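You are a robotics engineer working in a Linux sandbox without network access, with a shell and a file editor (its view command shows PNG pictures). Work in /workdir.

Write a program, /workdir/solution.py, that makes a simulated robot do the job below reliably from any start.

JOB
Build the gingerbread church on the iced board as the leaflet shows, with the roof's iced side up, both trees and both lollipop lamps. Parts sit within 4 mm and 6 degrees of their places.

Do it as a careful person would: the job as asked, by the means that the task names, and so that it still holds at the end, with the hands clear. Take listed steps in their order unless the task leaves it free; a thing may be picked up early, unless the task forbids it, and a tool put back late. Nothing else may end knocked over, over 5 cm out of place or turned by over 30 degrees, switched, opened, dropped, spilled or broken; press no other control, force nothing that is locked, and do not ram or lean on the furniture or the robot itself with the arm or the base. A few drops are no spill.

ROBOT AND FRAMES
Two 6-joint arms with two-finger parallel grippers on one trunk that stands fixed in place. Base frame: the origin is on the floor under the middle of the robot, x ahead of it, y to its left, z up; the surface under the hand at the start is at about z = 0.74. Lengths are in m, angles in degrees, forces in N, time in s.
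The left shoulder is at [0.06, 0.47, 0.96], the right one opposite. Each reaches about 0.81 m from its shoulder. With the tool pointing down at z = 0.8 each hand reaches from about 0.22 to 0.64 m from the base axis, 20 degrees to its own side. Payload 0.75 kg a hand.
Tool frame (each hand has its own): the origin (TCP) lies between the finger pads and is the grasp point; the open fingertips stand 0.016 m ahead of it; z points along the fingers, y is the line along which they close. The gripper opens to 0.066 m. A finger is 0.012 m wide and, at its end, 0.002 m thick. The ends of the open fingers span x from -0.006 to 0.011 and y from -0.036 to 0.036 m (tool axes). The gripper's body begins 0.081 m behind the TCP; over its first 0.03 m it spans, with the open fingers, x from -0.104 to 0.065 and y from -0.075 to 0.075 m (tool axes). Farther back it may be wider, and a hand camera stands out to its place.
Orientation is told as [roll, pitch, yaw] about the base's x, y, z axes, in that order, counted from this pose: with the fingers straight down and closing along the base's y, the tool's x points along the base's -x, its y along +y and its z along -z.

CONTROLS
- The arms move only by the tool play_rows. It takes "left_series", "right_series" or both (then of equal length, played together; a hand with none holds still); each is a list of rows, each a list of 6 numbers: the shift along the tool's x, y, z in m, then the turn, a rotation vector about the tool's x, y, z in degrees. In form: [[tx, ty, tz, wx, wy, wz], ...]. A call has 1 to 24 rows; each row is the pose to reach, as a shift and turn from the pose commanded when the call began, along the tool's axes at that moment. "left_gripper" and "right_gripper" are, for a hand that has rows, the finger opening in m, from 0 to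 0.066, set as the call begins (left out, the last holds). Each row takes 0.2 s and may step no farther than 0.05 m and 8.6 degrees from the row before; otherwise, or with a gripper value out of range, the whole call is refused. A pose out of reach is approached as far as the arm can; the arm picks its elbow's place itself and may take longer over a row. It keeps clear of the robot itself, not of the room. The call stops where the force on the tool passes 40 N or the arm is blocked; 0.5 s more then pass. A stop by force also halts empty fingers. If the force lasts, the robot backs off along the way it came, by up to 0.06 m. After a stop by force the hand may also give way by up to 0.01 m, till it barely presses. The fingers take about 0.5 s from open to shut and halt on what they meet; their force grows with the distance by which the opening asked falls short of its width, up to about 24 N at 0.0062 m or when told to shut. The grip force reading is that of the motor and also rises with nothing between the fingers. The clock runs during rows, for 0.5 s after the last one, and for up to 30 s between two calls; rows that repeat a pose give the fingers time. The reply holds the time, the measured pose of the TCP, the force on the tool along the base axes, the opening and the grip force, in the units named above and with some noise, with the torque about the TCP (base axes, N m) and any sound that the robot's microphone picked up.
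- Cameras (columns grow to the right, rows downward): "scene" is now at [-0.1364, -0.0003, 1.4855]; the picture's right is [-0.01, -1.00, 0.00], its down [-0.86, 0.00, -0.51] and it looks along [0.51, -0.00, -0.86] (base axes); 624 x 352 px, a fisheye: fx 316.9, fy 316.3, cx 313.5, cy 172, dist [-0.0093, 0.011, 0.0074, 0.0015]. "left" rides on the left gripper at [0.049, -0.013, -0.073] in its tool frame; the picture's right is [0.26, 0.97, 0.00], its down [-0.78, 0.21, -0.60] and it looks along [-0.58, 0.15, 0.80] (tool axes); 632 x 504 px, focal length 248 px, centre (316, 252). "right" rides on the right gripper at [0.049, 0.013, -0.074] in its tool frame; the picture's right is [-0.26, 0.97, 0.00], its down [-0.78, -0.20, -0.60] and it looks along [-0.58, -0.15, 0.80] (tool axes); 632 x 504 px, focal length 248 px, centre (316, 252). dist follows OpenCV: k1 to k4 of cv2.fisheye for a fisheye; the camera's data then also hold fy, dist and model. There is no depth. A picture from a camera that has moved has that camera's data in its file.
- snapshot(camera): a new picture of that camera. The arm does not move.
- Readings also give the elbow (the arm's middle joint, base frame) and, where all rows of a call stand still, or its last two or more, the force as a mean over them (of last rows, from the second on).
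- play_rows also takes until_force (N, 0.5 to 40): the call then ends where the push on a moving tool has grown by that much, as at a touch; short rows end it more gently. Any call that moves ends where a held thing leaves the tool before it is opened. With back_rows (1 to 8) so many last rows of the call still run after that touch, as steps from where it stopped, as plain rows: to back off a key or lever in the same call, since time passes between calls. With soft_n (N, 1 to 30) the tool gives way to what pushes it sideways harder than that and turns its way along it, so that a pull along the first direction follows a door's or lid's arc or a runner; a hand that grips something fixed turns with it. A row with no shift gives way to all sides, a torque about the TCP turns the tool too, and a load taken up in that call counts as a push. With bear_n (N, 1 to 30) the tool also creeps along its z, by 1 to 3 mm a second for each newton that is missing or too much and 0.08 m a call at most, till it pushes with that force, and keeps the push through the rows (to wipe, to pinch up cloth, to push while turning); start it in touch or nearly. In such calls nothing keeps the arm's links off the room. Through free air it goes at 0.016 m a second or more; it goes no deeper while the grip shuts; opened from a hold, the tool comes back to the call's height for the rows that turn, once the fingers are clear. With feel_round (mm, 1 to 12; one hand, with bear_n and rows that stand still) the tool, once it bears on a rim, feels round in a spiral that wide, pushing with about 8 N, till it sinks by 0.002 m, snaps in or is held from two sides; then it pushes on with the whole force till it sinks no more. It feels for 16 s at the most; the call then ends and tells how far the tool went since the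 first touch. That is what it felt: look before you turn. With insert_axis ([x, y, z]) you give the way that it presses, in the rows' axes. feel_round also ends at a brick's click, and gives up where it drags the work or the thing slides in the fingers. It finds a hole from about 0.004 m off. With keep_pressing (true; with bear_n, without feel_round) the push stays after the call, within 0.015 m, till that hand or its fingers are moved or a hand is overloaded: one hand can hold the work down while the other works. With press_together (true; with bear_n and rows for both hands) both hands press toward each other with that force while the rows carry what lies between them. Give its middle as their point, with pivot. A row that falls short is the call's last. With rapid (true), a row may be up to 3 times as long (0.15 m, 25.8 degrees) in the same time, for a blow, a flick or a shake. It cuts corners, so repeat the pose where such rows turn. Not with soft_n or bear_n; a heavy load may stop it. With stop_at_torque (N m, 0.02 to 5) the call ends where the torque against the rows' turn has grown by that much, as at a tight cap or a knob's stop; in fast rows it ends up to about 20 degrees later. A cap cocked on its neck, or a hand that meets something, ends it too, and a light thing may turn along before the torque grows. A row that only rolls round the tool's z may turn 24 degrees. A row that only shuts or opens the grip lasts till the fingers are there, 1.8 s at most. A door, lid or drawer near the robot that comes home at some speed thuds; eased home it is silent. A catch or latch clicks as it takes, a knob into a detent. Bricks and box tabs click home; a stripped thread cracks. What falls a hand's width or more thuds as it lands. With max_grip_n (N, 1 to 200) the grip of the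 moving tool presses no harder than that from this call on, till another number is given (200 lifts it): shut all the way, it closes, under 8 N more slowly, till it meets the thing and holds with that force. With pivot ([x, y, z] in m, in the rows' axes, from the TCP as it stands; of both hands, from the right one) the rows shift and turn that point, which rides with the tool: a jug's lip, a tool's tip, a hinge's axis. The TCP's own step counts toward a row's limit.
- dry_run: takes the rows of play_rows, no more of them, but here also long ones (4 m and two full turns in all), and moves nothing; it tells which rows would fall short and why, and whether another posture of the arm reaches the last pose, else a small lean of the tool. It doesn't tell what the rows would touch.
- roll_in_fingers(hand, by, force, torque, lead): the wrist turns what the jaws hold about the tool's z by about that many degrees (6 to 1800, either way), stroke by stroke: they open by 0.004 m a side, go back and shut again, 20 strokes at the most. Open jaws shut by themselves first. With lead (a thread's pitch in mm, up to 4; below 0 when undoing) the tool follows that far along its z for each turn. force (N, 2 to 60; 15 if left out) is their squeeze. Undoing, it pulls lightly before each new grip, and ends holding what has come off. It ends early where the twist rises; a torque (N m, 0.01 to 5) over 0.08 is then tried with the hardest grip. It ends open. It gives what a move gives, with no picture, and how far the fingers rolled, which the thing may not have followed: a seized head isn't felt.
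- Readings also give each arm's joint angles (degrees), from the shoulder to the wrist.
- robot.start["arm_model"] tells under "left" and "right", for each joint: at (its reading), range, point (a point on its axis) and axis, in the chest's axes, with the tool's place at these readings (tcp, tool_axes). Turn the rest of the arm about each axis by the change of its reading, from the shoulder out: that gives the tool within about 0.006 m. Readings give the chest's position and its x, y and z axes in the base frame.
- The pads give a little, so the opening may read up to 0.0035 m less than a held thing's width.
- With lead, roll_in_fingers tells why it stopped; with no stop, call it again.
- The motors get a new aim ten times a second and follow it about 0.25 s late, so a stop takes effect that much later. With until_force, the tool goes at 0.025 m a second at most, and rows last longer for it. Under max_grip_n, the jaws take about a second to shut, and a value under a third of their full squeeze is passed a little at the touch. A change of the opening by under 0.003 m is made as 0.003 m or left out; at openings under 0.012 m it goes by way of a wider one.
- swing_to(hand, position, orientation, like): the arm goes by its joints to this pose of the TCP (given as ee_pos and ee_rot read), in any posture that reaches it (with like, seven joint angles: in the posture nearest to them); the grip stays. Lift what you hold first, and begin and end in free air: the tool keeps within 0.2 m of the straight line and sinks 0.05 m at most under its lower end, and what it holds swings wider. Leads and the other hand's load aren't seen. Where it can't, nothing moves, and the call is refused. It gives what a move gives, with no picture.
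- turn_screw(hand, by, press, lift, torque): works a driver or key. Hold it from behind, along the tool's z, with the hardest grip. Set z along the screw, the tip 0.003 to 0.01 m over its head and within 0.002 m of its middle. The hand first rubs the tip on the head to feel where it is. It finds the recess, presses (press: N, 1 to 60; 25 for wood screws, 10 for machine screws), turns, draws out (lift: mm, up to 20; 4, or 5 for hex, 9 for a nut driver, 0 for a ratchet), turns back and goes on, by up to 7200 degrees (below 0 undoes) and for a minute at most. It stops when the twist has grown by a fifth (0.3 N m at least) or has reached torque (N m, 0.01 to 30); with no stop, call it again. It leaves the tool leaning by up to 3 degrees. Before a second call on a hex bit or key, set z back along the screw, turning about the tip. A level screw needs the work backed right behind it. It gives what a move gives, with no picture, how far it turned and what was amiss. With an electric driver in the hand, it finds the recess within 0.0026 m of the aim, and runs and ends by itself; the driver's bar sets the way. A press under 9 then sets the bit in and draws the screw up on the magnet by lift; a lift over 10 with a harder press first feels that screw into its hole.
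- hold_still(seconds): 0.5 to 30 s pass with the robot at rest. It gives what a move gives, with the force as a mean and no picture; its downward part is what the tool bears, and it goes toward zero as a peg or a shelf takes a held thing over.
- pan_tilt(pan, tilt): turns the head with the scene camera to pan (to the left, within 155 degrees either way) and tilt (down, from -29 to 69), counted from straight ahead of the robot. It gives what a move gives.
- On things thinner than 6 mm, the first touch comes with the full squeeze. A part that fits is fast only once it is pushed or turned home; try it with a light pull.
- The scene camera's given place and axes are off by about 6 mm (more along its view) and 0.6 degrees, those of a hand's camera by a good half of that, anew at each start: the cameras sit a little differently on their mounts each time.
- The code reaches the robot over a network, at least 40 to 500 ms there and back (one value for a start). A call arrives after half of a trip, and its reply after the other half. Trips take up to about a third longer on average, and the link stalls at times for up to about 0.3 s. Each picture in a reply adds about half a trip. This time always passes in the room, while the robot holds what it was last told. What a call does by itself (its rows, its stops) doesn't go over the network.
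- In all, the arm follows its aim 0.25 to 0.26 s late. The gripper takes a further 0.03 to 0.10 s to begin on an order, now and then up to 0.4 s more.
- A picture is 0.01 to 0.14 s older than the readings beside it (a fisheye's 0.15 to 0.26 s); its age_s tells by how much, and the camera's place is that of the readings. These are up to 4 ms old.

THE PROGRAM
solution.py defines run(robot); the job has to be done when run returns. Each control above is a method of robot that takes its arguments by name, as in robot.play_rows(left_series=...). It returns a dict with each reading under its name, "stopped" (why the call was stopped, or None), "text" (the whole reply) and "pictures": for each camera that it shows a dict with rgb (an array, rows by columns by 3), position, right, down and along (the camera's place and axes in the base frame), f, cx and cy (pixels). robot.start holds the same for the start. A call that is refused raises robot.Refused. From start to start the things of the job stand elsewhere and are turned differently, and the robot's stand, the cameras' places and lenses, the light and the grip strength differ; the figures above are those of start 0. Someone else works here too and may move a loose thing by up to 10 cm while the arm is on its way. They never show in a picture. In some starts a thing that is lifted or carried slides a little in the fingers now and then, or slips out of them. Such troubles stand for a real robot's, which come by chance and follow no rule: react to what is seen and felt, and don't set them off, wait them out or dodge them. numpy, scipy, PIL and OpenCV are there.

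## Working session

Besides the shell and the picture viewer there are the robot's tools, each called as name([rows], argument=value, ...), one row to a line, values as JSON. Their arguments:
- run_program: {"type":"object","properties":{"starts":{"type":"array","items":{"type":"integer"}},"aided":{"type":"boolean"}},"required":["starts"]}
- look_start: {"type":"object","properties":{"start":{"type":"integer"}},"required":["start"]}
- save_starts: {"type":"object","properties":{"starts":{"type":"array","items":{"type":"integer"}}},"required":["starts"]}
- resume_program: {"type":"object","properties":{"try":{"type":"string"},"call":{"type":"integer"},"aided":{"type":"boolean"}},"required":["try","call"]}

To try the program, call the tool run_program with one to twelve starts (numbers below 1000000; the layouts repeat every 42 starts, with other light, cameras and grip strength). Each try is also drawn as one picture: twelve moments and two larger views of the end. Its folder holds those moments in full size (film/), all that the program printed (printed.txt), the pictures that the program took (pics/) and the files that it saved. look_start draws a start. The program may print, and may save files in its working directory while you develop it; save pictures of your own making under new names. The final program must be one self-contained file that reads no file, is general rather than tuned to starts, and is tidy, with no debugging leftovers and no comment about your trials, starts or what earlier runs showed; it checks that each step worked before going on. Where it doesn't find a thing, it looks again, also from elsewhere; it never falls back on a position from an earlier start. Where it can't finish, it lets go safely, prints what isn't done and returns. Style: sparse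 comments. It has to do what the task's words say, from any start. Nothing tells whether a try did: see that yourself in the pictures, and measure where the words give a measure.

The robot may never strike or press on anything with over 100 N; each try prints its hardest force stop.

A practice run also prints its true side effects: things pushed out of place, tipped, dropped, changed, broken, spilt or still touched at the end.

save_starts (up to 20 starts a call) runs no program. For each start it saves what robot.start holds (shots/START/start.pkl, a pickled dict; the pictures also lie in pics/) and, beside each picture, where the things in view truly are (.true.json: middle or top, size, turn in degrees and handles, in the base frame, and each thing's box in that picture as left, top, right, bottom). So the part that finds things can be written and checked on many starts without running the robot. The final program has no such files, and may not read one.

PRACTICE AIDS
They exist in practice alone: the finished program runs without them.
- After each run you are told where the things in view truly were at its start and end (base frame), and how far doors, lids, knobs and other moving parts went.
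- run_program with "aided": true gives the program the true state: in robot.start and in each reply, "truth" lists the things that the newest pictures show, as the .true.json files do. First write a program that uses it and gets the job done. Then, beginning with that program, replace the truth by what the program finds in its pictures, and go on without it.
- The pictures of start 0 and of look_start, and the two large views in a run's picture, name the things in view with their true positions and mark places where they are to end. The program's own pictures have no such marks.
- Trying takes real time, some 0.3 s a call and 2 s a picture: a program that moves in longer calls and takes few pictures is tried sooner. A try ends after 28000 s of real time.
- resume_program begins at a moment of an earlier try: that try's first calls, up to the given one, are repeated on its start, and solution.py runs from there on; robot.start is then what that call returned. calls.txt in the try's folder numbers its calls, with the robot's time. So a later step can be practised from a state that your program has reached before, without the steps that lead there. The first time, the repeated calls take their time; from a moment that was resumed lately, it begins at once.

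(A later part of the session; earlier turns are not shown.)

```bash
cd /workdir && cat src/i_plan.py
```

```text
# ---------------------------------------------------------------- grasps and hand-overs

SPINS = [turn('z', a) for a in range(0, 360, 15)]
SYMMETRIES = {'roof panel': [EYE], 'cap': SPINS[::6], 'spire': SPINS, 'lollipop': SPINS,
              'candy cane': SPINS + [S @ turn('x', 180) for S in SPINS]}
# Where round things may be held: height on the axis, width, cost.
BARRELS = {'lollipop': [(58, 17.8, 0), (40, 4.1, 14), (28, 4.1, 14), (18, 4.1, 15)],
           'spire': [(74, 17, 0), (55, 22.5, 0.6), (40, 28.4, 0.6), (25, 34.3, 0.6), (7, 39.2, 0.5)],
           'candy cane': [(z, 11.8, z / 40) for z in (0, 15, 30, 45)]}
# Where plates may be held by their edges: x, z, width.
EDGES = {'gable': [(53.3, 46, 19.3)], 'nave wall': [(64.3, 25, 11.2)], 'lower tree half': [(0, 5, 51.8)],
         'upper tree half': [(0, 5, 51.8)], 'lower tower wall': [(0, 72, 32.6), (28.8, 72, 10.2)],
         'upper tower wall': [(0, 53, 32.6), (28.8, 53, 10.2)], 'cross': [(0, 23.5, 27.6), (0, 33, 8.2)]}
PAD = np.array([(x, 0, z) for x in (-1, 3, 7) for z in (-6, -1, 4, 9, 14)]) * MM
BACK_OFF, ROOM_TO_GRASP, ROOM_TO_LET_GO = 45, 16, 9


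def symmetries(kind):
    return np.array(SYMMETRIES.get(kind, SPINS[::12]))


def face_grasps(shape, sides):
    run, pitch = np.arange(-110, 110), min(10, shape.radius / MM / 6)
    for tilt, offset in itertools.product(range(-120, 121, 15), np.arange(-7, 8) * pitch):
        start = moved(EYE, shape.middle) @ turn('y', tilt) @ DOWN @ shift(offset)
        inside = shape.distance(apply(start, np.outer(run, [0, 0, MM]))) < 0
        for depth, side in itertools.product((-6, 3, 12) if inside.any() else (), sides):
            G = start @ shift(z=run[inside.argmax()] + depth) @ side @ shift(-3)
            cover = np.mean(shape.distance(apply(G, PAD)) < 0)
            if cover > 0.45:
                yield G, 6, 6 * (1 - cover) ** 2 + abs(G[0, 3]) / (50 * MM) + abs(tilt) / 150


def edge_grasps(kind):
    for (x, z, width), angle, side in itertools.product(EDGES.get(kind, ()), range(0, 360, 15), (90, -90)):
        for reach in (5, 13.8) if kind == 'cross' else (13.8,) if 45 <= angle % 180 <= 135 else ():
            G = shift(x, 0, z) @ turn('x', angle) @ DOWN @ turn('z', side) @ shift(-3, 0, -reach)
            yield G, width, (0.6 + reach / 15 if kind == 'cross' else 4) + abs(angle % 180 - 90) / 100


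def round_grasps(kind):
    for (height, width, cost), tilt, reach in itertools.product(BARRELS[kind], range(-135, 136, 15), (1, 6, 10, 12.5)):
        yield shift(z=height) @ turn('y', tilt) @ DOWN @ shift(-3, 0, -reach), width, cost + (reach / 11) ** 3 / 2 + abs(tilt) / 150


def cap_grasps():
    for tilt, offset, reach in itertools.product(range(-75, 76, 15), (-20, -10, 0, 10, 20), (8, 12)):
        yield shift(offset, 0, 2.5) @ turn('y', tilt) @ DOWN @ shift(-3, 0, -reach), 58, abs(offset) / 25 + abs(tilt) / 100
    for spin, tilt, side in itertools.product((0, 45), (-20, 0, 20), SPINS[::12]):
        yield turn('z', spin) @ shift(0, 23.3, 9) @ turn('y', tilt) @ DOWN @ side @ shift(-3, 0, -12.5), 6, 2


@functools.cache
def grasps(kind):
    """Tool poses in the part's frame, the widths held, and costs."""
    shape = SHAPES[kind]
    found = (round_grasps(kind) if kind in BARRELS else cap_grasps() if kind == 'cap' else
             [*face_grasps(shape, SPINS[::12] if kind == 'roof panel' else [EYE]), *edge_grasps(kind)])
    found = [(G, width, cost) for G, width, cost in found if shape.clearance(gripper_skin(round(width) + 2), G, 3) > -0.3]
    if kind in BARRELS:
        found = [(G, width, cost) for G, width, cost in found for skin in [gripper_skin(opened(kind, width, ROOM_TO_LET_GO))]
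                 if all(shape.clearance(skin, G @ shift(z=-back), 3) > 2 for back in (10, 20, 30, 40))]
    return [np.array(column) for column in zip(*found)]


def gripper_balls(G, widths):
    """A rough hull of the gripper at each grasp: centres and radii."""
    balls = np.array([(x, e * y, z, r) for x, y, z, r in ((3, 3, 8, 4), (2, 5, -8, 9), (0, 14, -45, 20), (0, 52, -92, 24))
                      for e in (1, -1)] + [(0, 0, -110, 36), (-70, 0, -115, 30), (46, 0, -86, 17), (0, 0, -170, 34)], float)
    centres = balls[:, :3] + widths[:, None, None] / 2 * np.outer(np.r_[[1, -1] * 3, [0] * 6], [0, 1, 0])
    return (centres @ G[:, :3, :3].transpose(0, 2, 1) + G[:, None, :3, 3] / MM).astype(np.float32), balls[:, 3]


def pair_costs(kind, G, widths, H, other_widths):
    """For each grasp G and each grasp H: a cost of holding both at once, and which symmetry H takes for it."""
    (A, radii), stride = gripper_balls(G, widths), 3 if kind in BARRELS else 1
    S = symmetries(kind)[::stride]
    room = np.full((len(S), len(G), len(H)), 40, np.float32)
    for s, turned in enumerate(S):
        B = gripper_balls(turned @ H, other_widths)[0]
        for a, b in itertools.product(range(len(radii)), repeat=2):
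            squares = dot(A[:, a], A[:, a])[:, None] + dot(B[:, b], B[:, b]) - 2 * A[:, a] @ B[:, b].T
            np.minimum(room[s], np.sqrt(np.abs(squares)) - radii[a] - radii[b], out=room[s])
    # Fingers that point at each other from left and right suit the two arms best.
    cosine = np.einsum('ai,sbi->sab', G[:, :3, 2], (S[:, None] @ H)[..., :3, 2])
    costs = np.where(room > 7, 3 + 16 / np.maximum(room, 7) + 1.5 * np.abs(cosine + 0.3), np.inf)
    return costs.min(0).astype(np.float32), (stride * costs.argmin(0)).astype(np.int8)


@functools.cache
def all_pair_costs(kind):
    return pair_costs(kind, *grasps(kind)[:2], *grasps(kind)[:2])


def reach_cost(hand, ways, elbow=0):
    """Of a series of tool poses (first axis) to be passed in straight lines. With its elbow bent less, the arm is unsteady."""
    q, margin = hand.solve(ways)
    margin = np.where(np.abs(q - q[0]).max((0, -1)) < 50 * DEG, margin.min(0), -1)
    stretch = np.maximum(elbow - q[0, ..., 2] / DEG, 0)
    return np.where(margin > 2, (np.maximum(22 - margin, 0) / 12) ** 2 + (stretch / 8) ** 2, np.inf)


def opened(kind, width, room):
    """The opening around a width; a finger that goes into a slot has little room."""
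    in_slot = kind.endswith(('wall', 'gable')) and width > 6
    return min(round(width) + (min(room, 5) if in_slot else room), Hand.WIDE)


class Stage:
    """The ways to hold a part where it is picked up or set down; clearance is checked only on demand."""

    def __init__(self, hands, poses, extras, G, widths, openings, lift, obstacles, graze=0.8, elbow=0):
        self.hands, self.poses, self.widths, self.openings = hands, poses, widths, openings
        self.obstacles, self.graze = obstacles, graze
        T = poses[:, None] @ G
        self.ways = np.array([T, T @ shift(z=-15), T @ shift(z=-BACK_OFF), *(shift(z=lift * t) @ T for t in (0.15, 0.5, 1))])
        self.options = np.array([[reach_cost(hand, ways, elbow) for ways in self.ways.swapaxes(0, 1)] for hand in hands]) + extras
        self.costs, self.chosen = self.options.min(1), {}

    def check(self, h, g):
        hand, options = self.hands[h], self.options[h, :, g]
        order = np.argsort(options)[:np.isfinite(options).sum()]
        centres, radii = gripper_balls(self.ways[0, order, g], np.full(len(order), self.openings[g]))
        room = self.obstacles.distance(centres.reshape(-1, 3) * MM, 36 * MM).reshape(-1, len(radii)) / MM
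        self.costs[h, g], self.chosen[h, g] = np.inf, None
        for s in order[(room > 0.7 * radii).all(1)][:12]:
            least = 7
            for k, q in enumerate(hand.solve(self.ways[:, s, g])[0]):
                skin = hand.skin(q, self.openings[g] if k < 3 else self.widths[g], loaded=False)
                gap = self.obstacles.clearance(skin, reach=7)
                least = min(least, gap)
                cost = options[s] + (7 - least) ** 2 / 15 + 8 * max(0.8 - least, 0)
                if gap < (1.5 if k == 2 else -self.graze) or cost > self.costs[h, g] - 0.2:
                    break
            else:
                self.costs[h, g], self.chosen[h, g] = cost, self.poses[s]

    def settle(self, rest):
        """Checks the cheapest holds, given the cost of the rest of the way, until the best one is sure."""
        while True:
            h, g = np.unravel_index((self.costs + rest).argmin(), self.costs.shape)
            if (self.costs + rest)[h, g] == np.inf:
                return None
            if (h, g) in self.chosen:
                return h, g
            self.check(h, g)


class Planner(Sight):
    """Chooses the chain of grasps that takes a part to its place."""

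    def meeting(self, kind, giver, G, width, H, other_width, obstacles):
        """A pose of the part in which the other hand can take it by H."""
        taker = self.other(giver)
        for (A, a), (B, b) in itertools.permutations(((G, width), (H, other_width))):
            holding, coming = Obstacles(gripper(A, a)), gripper_skin(opened(kind, b, ROOM_TO_GRASP))
            if any(holding.clearance(coming, B @ shift(z=-back), 12) < 3.5 + back / 6 for back in (0, 20, BACK_OFF)):
                return None
        T = np.tile(EYE, (2500, 1, 1))
        T[:, :3, :3] = Rotation.from_quat(self.rng.standard_normal((len(T), 4))).as_matrix()
        T[:, :3, 3] = self.rng.uniform([0.3, -0.12, 0.9], [0.42, 0.12, 1.08], (len(T), 3))
        cost = 6 * T[:, 2, 3] + sum(reach_cost(hand, np.array([T @ K, T @ K @ shift(z=-BACK_OFF)]))
                                    for hand, K in ((giver, G), (taker, H)))
        for k in np.argsort(cost)[:min(25, np.isfinite(cost).sum())]:
            postures = [(hand, hand.solve(T[k] @ np.array([K, K @ shift(z=-BACK_OFF)]))[0]) for hand, K in ((giver, G), (taker, H))]
            skins = [np.concatenate([hand.skin(q, Hand.WIDE, False) for q in qs]) for hand, qs in postures]
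            arms = [Obstacles([link for q in qs for link in hand.arm(q)]) for hand, qs in postures]
            if all(o.clearance(skin) > 22 for o, skin in zip([obstacles] * 3 + arms, [placed_skin(SHAPES[kind].skin, T[k])] + skins + skins[::-1])):
                return T[k]
        return None

    def picking(self, part, G, widths, costs, lift, obstacles):
        upright = turn('z', np.arctan2(part.pose[2, 1], part.pose[2, 0]) / DEG * (part.kind in BARRELS))
        openings = [opened(part.kind, w, ROOM_TO_LET_GO) for w in widths]
        return Stage(self.hands, part.pose @ upright @ symmetries(part.kind), costs, G, widths, openings, lift, obstacles,
                     0.8 if part.parent else 2.8)

    def plan(self, part, goal):
        """Returns the holds (hand, grasp, width, the part's pose when taken), the pose to let go at, and the cost."""
        kind, holder = part.kind, self.holder(part)
        G, widths, costs = grasps(kind)
        jitter = min(goal.setbacks, 1.5) * np.random.default_rng(goal.setbacks).random(len(costs))
        costs = np.where(widths < Hand.THIN, np.inf, costs + jitter)
        pairs, turns = all_pair_costs(kind)
        if holder:
            row = pair_costs(kind, inv(part.local)[None], np.array([holder.width]), G, widths)
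            G, widths, costs = np.r_[G, [inv(part.local)]], np.r_[widths, holder.width], np.r_[costs, 0]
            pairs, turns = np.pad(np.r_[pairs, row[0]], ((0, 0), (0, 1)), constant_values=np.inf), np.r_[turns, row[1]]
        obstacles, S, target = self.obstacles([part]), symmetries(kind), self.board.pose @ goal.target()
        openings = [opened(kind, w, ROOM_TO_LET_GO) for w in widths]
        releases = np.array([R @ turned for R, _ in goal.releases for turned in S])
        place = Stage(self.hands, target @ releases, np.repeat([c for _, c in goal.releases], len(S))[:, None] + 2 * costs, G,
                      widths, openings, goal.hover, obstacles, elbow=55)
        pick = self.picking(part, G, widths, 0.7 * costs, 40, obstacles)
        if holder:
            first = self.hands.index(holder), len(G) - 1
            pick.costs[:] = np.inf
            pick.costs[first], pick.chosen[first] = 0, part.pose
        pairs, meetings = np.array([pairs + 0.7 * costs] * 2, np.float32), {}
        for _ in range(600):
            chain = cheapest_chain(pick, pairs, place)
            if not chain:
                break
            steps = [(h, a, b) for (h, a), (_, b) in zip(chain, chain[1:])]
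            for h, a, b in set(steps) - set(meetings):
                meetings[h, a, b] = self.meeting(kind, self.hands[h], G[a], widths[a], S[turns[a, b]] @ G[b], widths[b], obstacles)
                if meetings[h, a, b] is None:
                    alike = [(norm(G[:, :3, 3] - G[k, :3, 3]) < 11 * MM) & (norm(G[:, :3, :3] - G[k, :3, :3]).max(1) < 0.1)
                             for k in (a, b)]
                    pairs[h] += 0.4 * np.outer(*alike)
                    pairs[h, a, b] = np.inf
            if all(meetings[step] is not None for step in steps):
                (h, g), twist = chain[0], inv(part.pose) @ pick.chosen[chain[0]]
                holds = [(self.hands[h], twist @ G[g], widths[g], part.pose)]
                for h, a, b in steps:
                    at, twist = meetings[h, a, b] @ inv(twist), twist @ S[turns[a, b]]
                    holds.append((self.hands[1 - h], twist @ G[b], widths[b], at))
                cost = pick.costs[chain[0]] + 12 * len(steps) + place.costs[chain[-1]]
                return holds, inv(target) @ place.chosen[chain[-1]] @ inv(twist), cost
        return [], None, np.inf


def cheapest_chain(pick, pairs, place):
    """The (hand, grasp) pairs from picking to placing, with at most three hand-overs."""
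    def spread_out(costs, matrices):
        stages = [costs]
        for _ in range(3):
            stages.append(np.array([(c[c < np.inf, None] + m[c < np.inf]).min(0, initial=np.inf)
                                    for c, m in zip(stages[-1], matrices)])[::-1])
        return np.array(stages)

    while True:
        arrivals = spread_out(pick.costs.astype(np.float32), pairs)
        last = place.settle(arrivals.min(0))
        if not last:
            return None
        chain = [last]
        for before in arrivals[:arrivals[:, last[0], last[1]].argmin()][::-1]:
            h, g = 1 - chain[0][0], chain[0][1]
            chain.insert(0, (h, (before[h] + pairs[h, :, g]).argmin()))
        if chain[0] in pick.chosen:
            return chain
        pick.check(*chain[0])
        pick.settle(spread_out(place.costs.astype(np.float32), pairs[::-1].transpose(0, 2, 1)).min(0))


# ---------------------------------------------------------------- the leaflet

class Goal:
    """A place on the board.

    `gates` are the heights (top, bottom) above the release between which the way is tight, `slack` is how far the part
    may be set off the middle of its supports, and `askew` is the share of the allowed error that is put up with."""

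    def __init__(self, kind, at, gates, supports=(), releases=((EYE, 0),), slack=0, askew=0.9):
        self.kind, self.at, self.gates, self.supports, self.releases = kind, at, gates, supports, releases
        self.hover, self.slack, self.askew, self.part, self.setbacks = gates[0][0] + 13, np.array(slack), askew, None, 0
        self.play, self.nudges = (5, 12) if kind == 'lollipop' else (0.8, 3)
        self.lag = 1.8 if supports and kind != 'cross' else 3
        self.low_enough = 0.7 - releases[0][0][2, 3] / MM  # Pressed down, a part slides sideways.

    def ahead(self, height):
        """The gates that a part at this height has not yet passed."""
        return [(top, bottom) for top, bottom in self.gates if height > bottom - 3.5 or not bottom]

    def miss(self, local=None):
        """How far the part, or another pose of it, is from its place, as a share of what is allowed."""
        off, middle = inv(self.at) @ (self.part.local if local is None else local), self.part.shape.middle
        degrees = np.arccos(min(off[2, 2], 1)) / DEG if self.kind in BARRELS else apart(off, EYE)[1]
        return max(norm(apply(off, middle) - middle) / (4 * MM), degrees / 6)

    def crooked(self):
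        """Whether the part stands off in a way that putting it in anew would mend."""
        return (self.miss() > self.askew and all(g.part for g in self.supports)
                and self.miss() > self.miss(shift(*self.toward_place()) @ self.target()) + 0.3)

    def toward_place(self):
        """A shift of the target, in mm, that keeps the errors of stacked parts from adding up."""
        return np.clip((self.at - self.target())[:2, 3] / MM, -self.slack, self.slack)

    def target(self, lift=0):
        """The place on the board, shifted and turned to suit where the supports really stand."""
        rows, offsets = [[0, 0, 2 * MM]], [0]
        for support in self.supports:
            point = apply(inv(support.at), self.at[:3, 3] + [0, 0, lift * MM]) * [1, 0, 1]
            nominal = apply(support.at, point)
            x, y, _ = nominal - self.at[:3, 3]
            rows += [[1, 0, -y], [0, 1, x]]
            offsets += list(apply(support.part.local, point) - nominal)[:2]
        x, y, yaw = np.linalg.lstsq(np.array(rows), np.array(offsets))[0]
        return pose((turn('z', yaw / DEG) @ self.at)[:3, :3], self.at[:3, 3] + [x, y, 0])


def leaflet():
    across, tower, nave = turn('z', 90), shift(TOWER_U, AXIS_V), shift(NAVE_U, AXIS_V)
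    gables = [Goal('gable', shift(u, AXIS_V) @ across, [(8, 0)]) for u in GABLE_U]
    naves = [Goal('nave wall', nave @ shift(y=v), [(76, 68), (41, 33), (0, 0)], gables) for v in (40, -40)]
    lower = [Goal('lower tower wall', tower @ shift(u) @ across, [(8, 0)]) for u in (20, -20)]
    upper = [Goal('upper tower wall', tower @ shift(y=v), [(125, 125), (62, 62), (0, 0)], lower) for v in (20, -20)]
    roof = [Goal('roof panel', nave @ turn('z', a) @ shift(0, -54.3, 57.6) @ turn('x', -45) @ shift(y=-2.93), [(7, 0)], gables,
                 [(shift(0, 2.93, 0.5) @ turn('x', tilt) @ shift(y=-2.93), tilt / 5) for tilt in (1, 5, 9, 12, 15, 18)], (5, 0.2), 0.75)
            for a in (180, 0)]
    cap = Goal('cap', tower @ shift(z=125.4), [(6, 0)], lower + upper, slack=0.8, askew=0.6)
    cane = Goal('candy cane', nave @ shift(z=117.3) @ turn('y', 90), [(4, 0)], gables,
                [(shift(-rise), rise / 4) for rise in (0, 2, 4)], (5, 0.2), 0.75)
    spire = Goal('spire', tower @ shift(z=130.7), [(8, 0)], [cap], slack=0.6, askew=0.66)
    cross = Goal('cross', tower @ shift(z=211.5), [(9, 0)], [spire], [(shift(z=3.5), 0)], 0.6, 0.75)
    trunks = [Goal('lower tree half', shift(u, FRONT_V), [(8, 0)]) for u in TREE_U]
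    lamps = [Goal('lollipop', shift(u, FRONT_V), [(9, 0)], releases=[(shift(z=4.2), 0)], askew=0.62) for u in LAMP_U[::-1]]
    crowns = [Goal('upper tree half', trunk.at @ across, [(42, 42), (14, 0)], [trunk], [(shift(z=20), 0)]) for trunk in trunks]
    return [*gables, *naves, *lower, *upper, *roof, cap, cane, spire, cross, *trunks, *crowns, *lamps]
```

```bash
cd /workdir && cat src/f_hand.py src/h_sight.py
```

```text
# ---------------------------------------------------------------- one arm

CROWDED = 'would meet the other arm'


class Hand:
    """An arm with its calibration, its friction model and the pose last commanded."""

    RESIDUAL = spread(0.06, 0.35)
    WIDE, THIN = 66, 5

    def __init__(self, world, side, reply):
        self.world, self.side = world, side
        self.joints = Joints(world, side)
        self.tool = Body(world, 'tool', self.joints, EYE, self.RESIDUAL)
        self.mount = inv(read_tool(reply, side)) @ read_camera(reply['pictures'][side])
        self.camera = Body(world, 'camera', self.tool, self.mount, spread(0.5, (3, 3, 5)))
        self.joints.q = self.command = inverse(side, read_tool(reply, side))[0]
        self.held, self.width, self.opening, self.force, self.adrift = None, 0, self.WIDE, 0, False
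        # Per joint, how far the command leads it: a constant, dry friction, sag by weight, friction by weight.
        self.lead = np.array([[0] * 6, [0.33, 0.03, 0.22, 0.1, 0.12, 0.28], [0, 1.35, 1.15, 5.5, 3.3, 2], [0, 0.78, 0.2, 1.5, 0.5, 0]]).T * DEG
        self.lead_P = np.array([np.diag((0.15 * row + [0.05 * DEG, 0.05 * DEG, 0, 0]) ** 2) for row in self.lead])
        world.hands.append(self)

    @property
    def q(self):
        return self.joints.q + self.joints.local

    def read(self, tool):
        travel = apart(forward(self.side, self.joints.q), tool)
        self.joints.q = inverse(self.side, tool)[0]
        self.world.fade(self.tool, np.exp(-(travel[0] / 150 + travel[1] / 40)), self.RESIDUAL)

    def empty(self, width):
        """Whether the shut fingers' readings rule out a thing this wide between them."""
        return self.force < 0.8 if width < self.THIN else self.opening < max(width - 6.5, 1.5)

    def solve(self, T):
        return inverse(self.side, T @ inv(self.tool.local))

    def arm(self, q):
        return list(zip((UPPER_ARM_SHAPE, FOREARM_SHAPE), links(self.side, q)[1:]))

    def placed(self):
        return self.arm(self.q) + gripper(self.tool.pose, self.opening)

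    def skin(self, q, opening=None, loaded=True):
        frames = links(self.side, q)
        parts = [(UPPER_ARM_SHAPE.skin[5:], frames[1]), (FOREARM_SHAPE.skin, frames[2]),
                 (gripper_skin(round(opening or self.opening)), frames[5] @ self.tool.local)]
        if self.held and loaded:
            parts.append((self.held.shape.skin, frames[5] @ self.tool.local @ self.held.local))
        return np.concatenate([placed_skin(*p) for p in parts])

    def lead_terms(self, q, direction):
        load = weight_torques(self.side, q)
        return np.c_[np.ones(6), direction, load, direction * np.abs(load)]

    def learn(self, direction, travel):
        """Updates the friction model of the joints that have just slid to a stop."""
        self.lead_P[:, 0, 0] += (0.01 * DEG) ** 2
        for j in np.nonzero(direction * travel > 0.3 * DEG)[0]:
            h, P = self.lead_terms(self.joints.q, direction)[j], self.lead_P[j]
            gain = P @ h / (h @ P @ h + (0.2 * DEG) ** 2)
            self.lead[j] += gain * np.clip(self.command[j] - self.joints.q[j] - h @ self.lead[j], -0.4 * DEG, 0.4 * DEG)
            P -= np.outer(gain, h @ P)


def eased(count):
    """Progress from 0 to 1 in steps of at most 1 / count, slower at both ends."""
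    steps = np.r_[0.3, 0.65, np.ones(max(0, int(np.ceil(count - 2.05)))), 0.65, 0.3, 0.15] if count > 1 else np.array([0.6, 0.4])
    return np.cumsum(steps) / steps.sum()


def between(A, B, t):
    return pose(A[:3, :3] @ expm(t * logm(inv(A) @ B))[:3, :3], A[:3, 3] + t * (B[:3, 3] - A[:3, 3]))


class Motion:
    """Plays joint paths as rows and keeps the readings."""

    def __init__(self, robot):
        self.robot, self.world, self.reply = robot, World(), robot.start
        self.hands = [Hand(self.world, side, robot.start) for side in SIDES]

    def other(self, hand):
        return self.hands[hand is self.hands[0]]

    def holder(self, part):
        return next((hand for hand in self.hands if hand.held is part), None)

    def note(self, reply):
        self.reply = reply
        for hand in self.hands:
            hand.read(read_tool(reply, hand.side))
            hand.opening, hand.force = reply[hand.side + '_opening'] / MM, reply[hand.side + '_gripper_force']

    def anchor(self, hand, q):
        """An absolute move, after which the commanded pose is known."""
        hand.command, hand.adrift = q + dot(hand.lead_terms(q, np.zeros(6)), hand.lead), True
        T = forward(hand.side, hand.command)
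        angles = Rotation.from_matrix((T @ DOWN)[:3, :3]).as_euler('xyz', degrees=True)
        like = np.insert(q * READING_SIGN[hand.side] / DEG, 2, 0)
        with contextlib.suppress(self.robot.Refused):
            self.note(self.robot.swing_to(hand=hand.side, position=T[:3, 3].tolist(), orientation=angles.tolist(), like=like.tolist()))
            hand.adrift = bool(self.reply['stopped'])

    def play(self, hand, commands, opening=None, **options):
        if opening is not None:
            options[hand.side + '_gripper'] = float(opening * MM)
        for k in range(0, len(commands), 24):
            origin = forward(hand.side, hand.command)
            twists = [logm(inv(origin) @ forward(hand.side, q)) for q in commands[k:k + 24]]
            rows = np.array([np.r_[t[3:].round(4), (t[:3] / DEG).round(2)] for t in twists])  # As the robot rounds them.
            try:
                self.note(self.robot.play_rows(**{hand.side + '_series': rows.tolist()}, **options))
                trouble = self.reply['stopped'] or next((t for t in (CROWDED, 'out of reach') if t in self.reply['text']), None)
            except self.robot.Refused as refusal:
                trouble = str(refusal)
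            if trouble:
                self.anchor(hand, hand.joints.q)
                raise Failed('the %s arm stopped: %s' % (hand.side, trouble))
            hand.command = inverse(hand.side, origin @ expm(np.r_[rows[-1, 3:] * DEG, rows[-1, :3]]))[0]

    def follow(self, hand, path, hold=1, **options):
        """Plays true joint angles, leading each joint by its sag and by its drag the way it is going."""
        path = np.array([hand.q, *path]) - hand.joints.local
        direction, commands, turning = np.zeros(6), [], path[0].copy()
        for k in range(1, len(path)):
            ahead = path[min(k + 1, len(path) - 1)] - path[k - 1]
            new = np.where(np.abs(ahead) > 0.02 * DEG, np.sign(ahead), direction)
            turning, direction = np.where(new != direction, path[k - 1], turning), new
            commands.append(path[k] + dot(hand.lead_terms(path[k], direction), hand.lead))
        self.play(hand, commands + commands[-1:] * hold, **options)
        hand.learn(direction, hand.joints.q - turning)

    def joint_path(self, hand, corners, pace):
        path = []
        for a, b in zip([hand.q] + corners, corners):
            poses = [forward(hand.side, a + t * (b - a)) for t in np.linspace(0, 1, 7)]
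            mm, degrees = 6 * np.max([apart(A, B) for A, B in zip(poses, poses[1:])], axis=0)
            path += [a + t * (b - a) for t in eased(max(mm / pace, max(degrees, np.abs(b - a).max() / DEG) / 7))]
        return path

    def line_path(self, hand, A, B, pace):
        mm, degrees = apart(A, B)
        path, margin = hand.solve(np.array([between(A, B, t) for t in eased(max(mm / pace, degrees / 4))]))
        if margin.min() < -5 or np.abs(np.diff([hand.q, *path], axis=0)).max() > 25 * DEG:
            raise Failed('a straight move is out of reach')
        return list(path)

    def line(self, hand, T, pace=12, **options):
        self.follow(hand, self.line_path(hand, hand.tool.pose, T, pace), **options)

    def dip(self, hand, above, low, pace):
        """Comes to a pose from above, so that the joints always slide the same way."""
        self.follow(hand, self.line_path(hand, hand.tool.pose, above, pace) + self.line_path(hand, above, low, pace))

    def sink(self, hand, mm):
        """Goes on straight down with the lead unchanged, which is steadier than a new move."""
        self.play(hand, list(hand.command - hand.q + self.line_path(hand, hand.tool.pose, shift(z=-mm) @ hand.tool.pose, 2)))

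    def grip(self, hand, opening, rows=2, **options):
        self.play(hand, [hand.command] * rows, opening, **options)


# ---------------------------------------------------------------- finding things

RACKS = {
    'left tray': [(kind, shift(x, y)) for kind, x, ys in (('nave wall', 0, (0, 66)), ('gable', 0, (134, 200)),
                                                          ('roof panel', -170, (134, 200))) for y in ys]
                 + [('candy cane', shift(-170, 66, 13) @ turn('y', 90))],
    'right tray': [(tier + kind, shift(x, -y)) for kind, x in ((' tower wall', 0), (' tree half', -115))
                   for tier, y in zip(('lower', 'lower', 'upper', 'upper'), RACK_PITCH)]
                  + [('cross', shift(-230, -185, 12) @ turn('z', 90))],
}
LOOSE = ('cap', 'spire', 'lollipop', 'lollipop')
RESTS = {'cap': [EYE], 'spire': [EYE, turn('y', 99)], 'lollipop': [turn('y', 83), EYE],
         'candy cane': [turn('y', 90)]}
PLATE_RESTS = [turn('x', 90), turn('x', -90), EYE]
TELLTALE = {'spire': WAFFLE, 'lollipop': YELLOW, 'cross': YELLOW, 'candy cane': RED, 'lower tree half': GREEN,
            'upper tree half': GREEN}


def resting(kind, T):
    """Where a round part comes to rest when it is let go just above the table."""
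    shape = SHAPES[kind]
    rest = turn('z', np.arctan2(T[1, 2], T[0, 2]) / DEG) @ min(RESTS[kind], key=lambda rest: abs(rest[2, 2] - T[2, 2]))
    return moved(rest, np.r_[(apply(T, shape.middle) - apply(rest, shape.middle))[:2], TABLE - apply(rest, shape.corners)[:, 2].min()])


def template(items):
    return (np.concatenate([apply(T, SHAPES[kind].core[:24]) for kind, T in items]),
            np.concatenate([SHAPES[kind].core_hue[:24] for kind, _ in items]))


def board_template():
    icing = np.stack(np.meshgrid(np.linspace(-124, 124, 13), np.linspace(-92, 92, 10), [0]), -1).reshape(-1, 3) * MM
    beads = SHAPES['board'].balls[1::2, :3]
    icing = icing[norm(icing[:, None] - beads).min(1) > 13 * MM]
    return np.r_[icing, beads], np.r_[np.full(len(icing), BLUE), np.full(len(beads), WHITE)]


class Sight(Routes):
    """Takes pictures, picks viewpoints and searches for things."""

    def __init__(self, robot):
        super().__init__(robot)
        world = self.world
        self.neck = Body(world, 'neck', None, EYE, spread(0, 0))
        self.head = Body(world, 'camera', self.neck, EYE, spread(0.6, (5, 5, 9)))
        self.board, *self.trays = (Body(world, kind, None, EYE, spread(0, 0)) for kind in ('board', *RACKS))
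        self.parts = [Body(world, kind, tray, T, spread((0.5, 0.2, 5 if kind == 'cross' else 0.4), (0.7, 0.3, 0.3)))
                      for tray in self.trays for kind, T in RACKS[tray.kind]]
        self.parts += [Body(world, kind, None, EYE, spread(0, 0)) for kind in LOOSE]
        self.things = [self.board, *self.trays, *self.parts]
        for b in self.things:
            b.known = False
        self.gains, self.roughly_known = {}, set()
        self.lens = {side: Picture(robot.start['pictures'][side], np.ones(3)) for side in SIDES}

    def picture(self, name, camera):
        data = self.robot.snapshot(camera=name)['pictures'][name]
        if name == 'scene':
            self.neck.local = read_camera(data)
        else:
            hand = self.hands[SIDES.index(name)]
            hand.read(read_camera(data) @ inv(hand.mount))
        if name not in self.gains:
            self.gains[name] = Picture(data, np.ones(3)).balance(camera.pose)
        return Picture(data, self.gains[name])

    def look(self, hand, suspects=()):
        """Takes a picture and fits what is near; the suspects may have slid or been pushed."""
        picture, eye = self.picture(hand.side, hand.camera), hand.camera.pose[:3, 3]
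        near = [b for b in self.things if norm(b.middle - eye) < 380 * MM and not {b, b.parent} & self.roughly_known]
        saved = self.world.save()
        self.world.absorb(picture, hand.camera, [b for b in self.things if b in suspects or b in near])
        if not self.surveyed and self.world.agreement() < World.GOOD - 0.05:
            self.world.load(saved)
            return None
        for body in suspects:
            if body.seen > 25 and body.fit < World.GOOD:
                if body.parent in [h.tool for h in self.hands]:
                    self.world.refit(picture, hand.camera, body, spread((1.5, 7, 1.5), (4, 0.5, 4)), body.parent.pose)
                else:
                    sigma = spread(3, 4) if body in self.parts else level(3, 8)
                    self.world.refit(picture, hand.camera, body, sigma, moved(EYE, body.middle))
        for body in self.things:
            if body.seen > 40:
                body.strikes = 0 if body.fit > World.GOOD else body.strikes + (body.fit < World.FAIR)
        return picture

    def find_big(self, picture, body):
        """Searches the head camera's picture for the board or a tray with what stands in its racks."""
        standing = [(b.kind, b.local) for b in self.parts if b.parent is body]
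        if body is self.board:
            points = [np.concatenate(column) for column in zip(board_template(), *[template([item]) for item in standing])]
            T, spans = shift(450, 50, 750), (250, 400, 180)
        else:
            points, T, spans = template(standing), shift(500, 300 if body is self.trays[0] else -100, 748), (220, 330, 36)
        for steps, blur in (((12, 12, 9), 3), ((4, 4, 3), 1.5), ((1.5, 1.5, 1), 1)):
            score, T = picture.sweep(self.head.pose, *points, T, spans, steps, blur)
            spans = 1.5 * np.array(steps)
        if body is self.board:
            score, T = max((picture.sweep(self.head.pose, *points, T @ turn('z', a), (8, 8, 3), (2, 2, 1), 1) for a in (0, 180)),
                           key=lambda found: found[0])
        if score < 0.25:
            return False
        self.world.attach(body, None, T, level(2.5, 14))
        self.roughly_known.add(body)  # A glimpse of its corner would be matched wrongly.
        for b in self.parts:
            b.known |= b.parent is body
        return True

    def hunt(self, body, picture, camera):
        """Tries resting poses at each unexplained patch of the body's colour, and takes the best if it is wholly in view."""
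        world, shape, eye = self.world, body.shape, camera.pose
        hue, known, body.known = TELLTALE.get(body.kind, BROWN), body.known, False
        count, labels, stats, _ = cv2.connectedComponentsWithStats((picture.hue_map(hue, 1) > 0.6).astype(np.uint8))
        scenery, guesses = world.scenery(eye), []
        for k in 1 + np.argsort(-stats[1:, 4])[:30]:
            if stats[k, 4] < 12:
                break
            rays = picture.rays(eye, self.rng.permutation(np.argwhere(labels == k)[:, ::-1])[:300])
            rays = rays[np.isin(scenery.hue[scenery.cast(rays)[1]], (ANY, WOOD, BLUE, WHITE))]
            if len(rays) < max(10, min(stats[k, 4], 300) / 4) or rays[:, 2].mean() > -0.2:
                continue
            for rest in RESTS.get(body.kind, PLATE_RESTS):
                anchor = apply(rest, shape.core[shape.core_hue == hue].mean(0))
                height = TABLE + 5 * MM + anchor[2] - apply(rest, shape.corners)[:, 2].min()
                spot = eye[:3, 3] + rays.mean(0) * (height - eye[2, 3]) / rays[:, 2].mean()
                if 0.15 < spot[0] < 0.75 and abs(spot[1]) < 0.85 and norm(spot - eye[:3, 3]) < 0.45:
                    points, step = apply(rest, shape.core) - anchor, 1 + shape.radius / MM / 20
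                    score, T = picture.sweep(eye, points, shape.core_hue, moved(EYE, spot), (4 * step, 4 * step, 180), (step, step, 4), 1)
                    guesses.append((score, T @ moved(rest, -anchor)))
        saved, best = world.save(), (0, None, 0, False)
        others = [b for b in self.parts if b.known]
        for score, T in sorted(guesses, key=lambda guess: -guess[0])[:4]:
            if score < 0.45:
                break
            for sigma in (spread((4, 4, 12), 4), spread((2, 2, 5), 2.5)):
                world.attach(body, camera, T, sigma, moved(EYE, apply(T, shape.middle)))
                world.update(picture, camera, [body], guess=world.coarse_step(picture, camera, [body]))
                T = body.pose
            evidence, core = (body.fit - 0.5) * body.seen, apply(T, shape.core)
            if body.fit > 0.58 and evidence > max(best[0], 8):
                if all(np.mean(b.shape.distance(apply(inv(b.pose), core)) < MM) < 0.1 for b in others):
                    best = evidence, world.save(), body.fit, picture.shows(picture.pixels(eye, core)).all()
            world.load(saved)
        if best[3]:
            body.fit, body.strikes = best[2], 0
            world.load(best[1])
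            world.detach(body)
            world.loosen(body, spread(3, 3), moved(EYE, body.middle))
        body.known |= known

    def viewpoints(self, hand, focus, distances, count, extra=(), elevations=(8, 70), room=15):
        """Free postures whose camera has the focus before or between the open fingers."""
        azimuth, elevation, roll, aim, distance = self.rng.uniform(*zip((0, 360), elevations, (0, 360), (4, 32), distances), (3000, 5)).T
        sight = Rotation.from_euler('ZYZ', np.c_[azimuth, 90 + elevation, roll], degrees=True)
        poses = np.tile(EYE, (len(aim), 1, 1))
        poses[:, :3, :3] = (sight * Rotation.from_rotvec(np.outer(aim, [0, DEG, 0]))).as_matrix()
        poses[:, :3, 3] = focus - sight.apply(np.outer(distance, [0, 0, MM])) - poses[:, :3, :3] @ hand.camera.local[:3, 3]
        qs, margins = hand.solve(poses)
        obstacles = self.obstacles(arms=[self.other(hand)], extra=extra)
        free = (q for q in qs[margins > 5][:400] if obstacles.clearance(hand.skin(q, Hand.WIDE), reach=room + 1) > room)
        return list(itertools.islice(free, count))

    def best_views(self, hand, bodies, error, candidates):
        """Sorts postures by the variance that a picture of the bodies would leave in `error` (rows over the state)."""
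        world, present, ranked = self.world, hand.joints.q, []
        G = np.concatenate([world.jacobian(b) for b in bodies])
        prior, cross = G @ world.P @ G.T, error @ world.P @ G.T
        for q in candidates:
            hand.joints.q = q - hand.joints.local
            found = world.outlines(self.lens[hand.side], hand.camera, bodies, 0)
            wobble = np.tile(adjoint(hand.camera.pose) * spread(0.15, 0.6), (len(bodies), 1))
            H = np.zeros_like(prior)
            for b, o in found.items():
                k = slice(6 * bodies.index(b), 6 * bodies.index(b) + 6)
                H[k, k] = (o.jacobian.T * o.trust * np.where(o.faint, 0.1, 0.7)) @ o.jacobian
            noise = wobble @ wobble.T + block_diag(*[sight_error(b, hand.camera.pose) for b in bodies])
            gain = np.linalg.solve(np.eye(len(H)) + H @ (prior + noise), H)
            left = np.trace(error @ world.P @ error.T - cross @ gain @ cross.T)
            ranked.append(np.sqrt(max(left, 0)) * (1 + 0.05 * norm(hand.joints.q - present)))
        hand.joints.q = present
        return [candidates[k] for k in np.argsort(ranked)]

    def watch(self, hand, focus, bodies, error, distances=(140, 270), suspects=(), **limits):
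        """Takes a picture from the most telling viewpoint that the arm can get to."""
        self.roughly_known -= set(bodies)
        for span in (distances, (distances[1], distances[1] + 90)):
            for q in self.best_views(hand, bodies, error, self.viewpoints(hand, focus, span, 24, **limits))[:4]:
                if self.travel(hand, q, Hand.WIDE):
                    return self.look(hand, suspects)
        return None

    def error_rows(self, body, others, frame, levers):
        """Rows over the state: the body's error against the others, in mm, at a frame with these levers for turns."""
        J = self.world.jacobian(body) - np.mean([self.world.jacobian(b) for b in others], axis=0)
        return np.r_[levers, np.ones(3) / MM][:, None] * (adjoint(inv(frame)) @ J)

    def uncertainty(self, error):
        return np.sqrt(np.trace(error @ self.world.P @ error.T))
```

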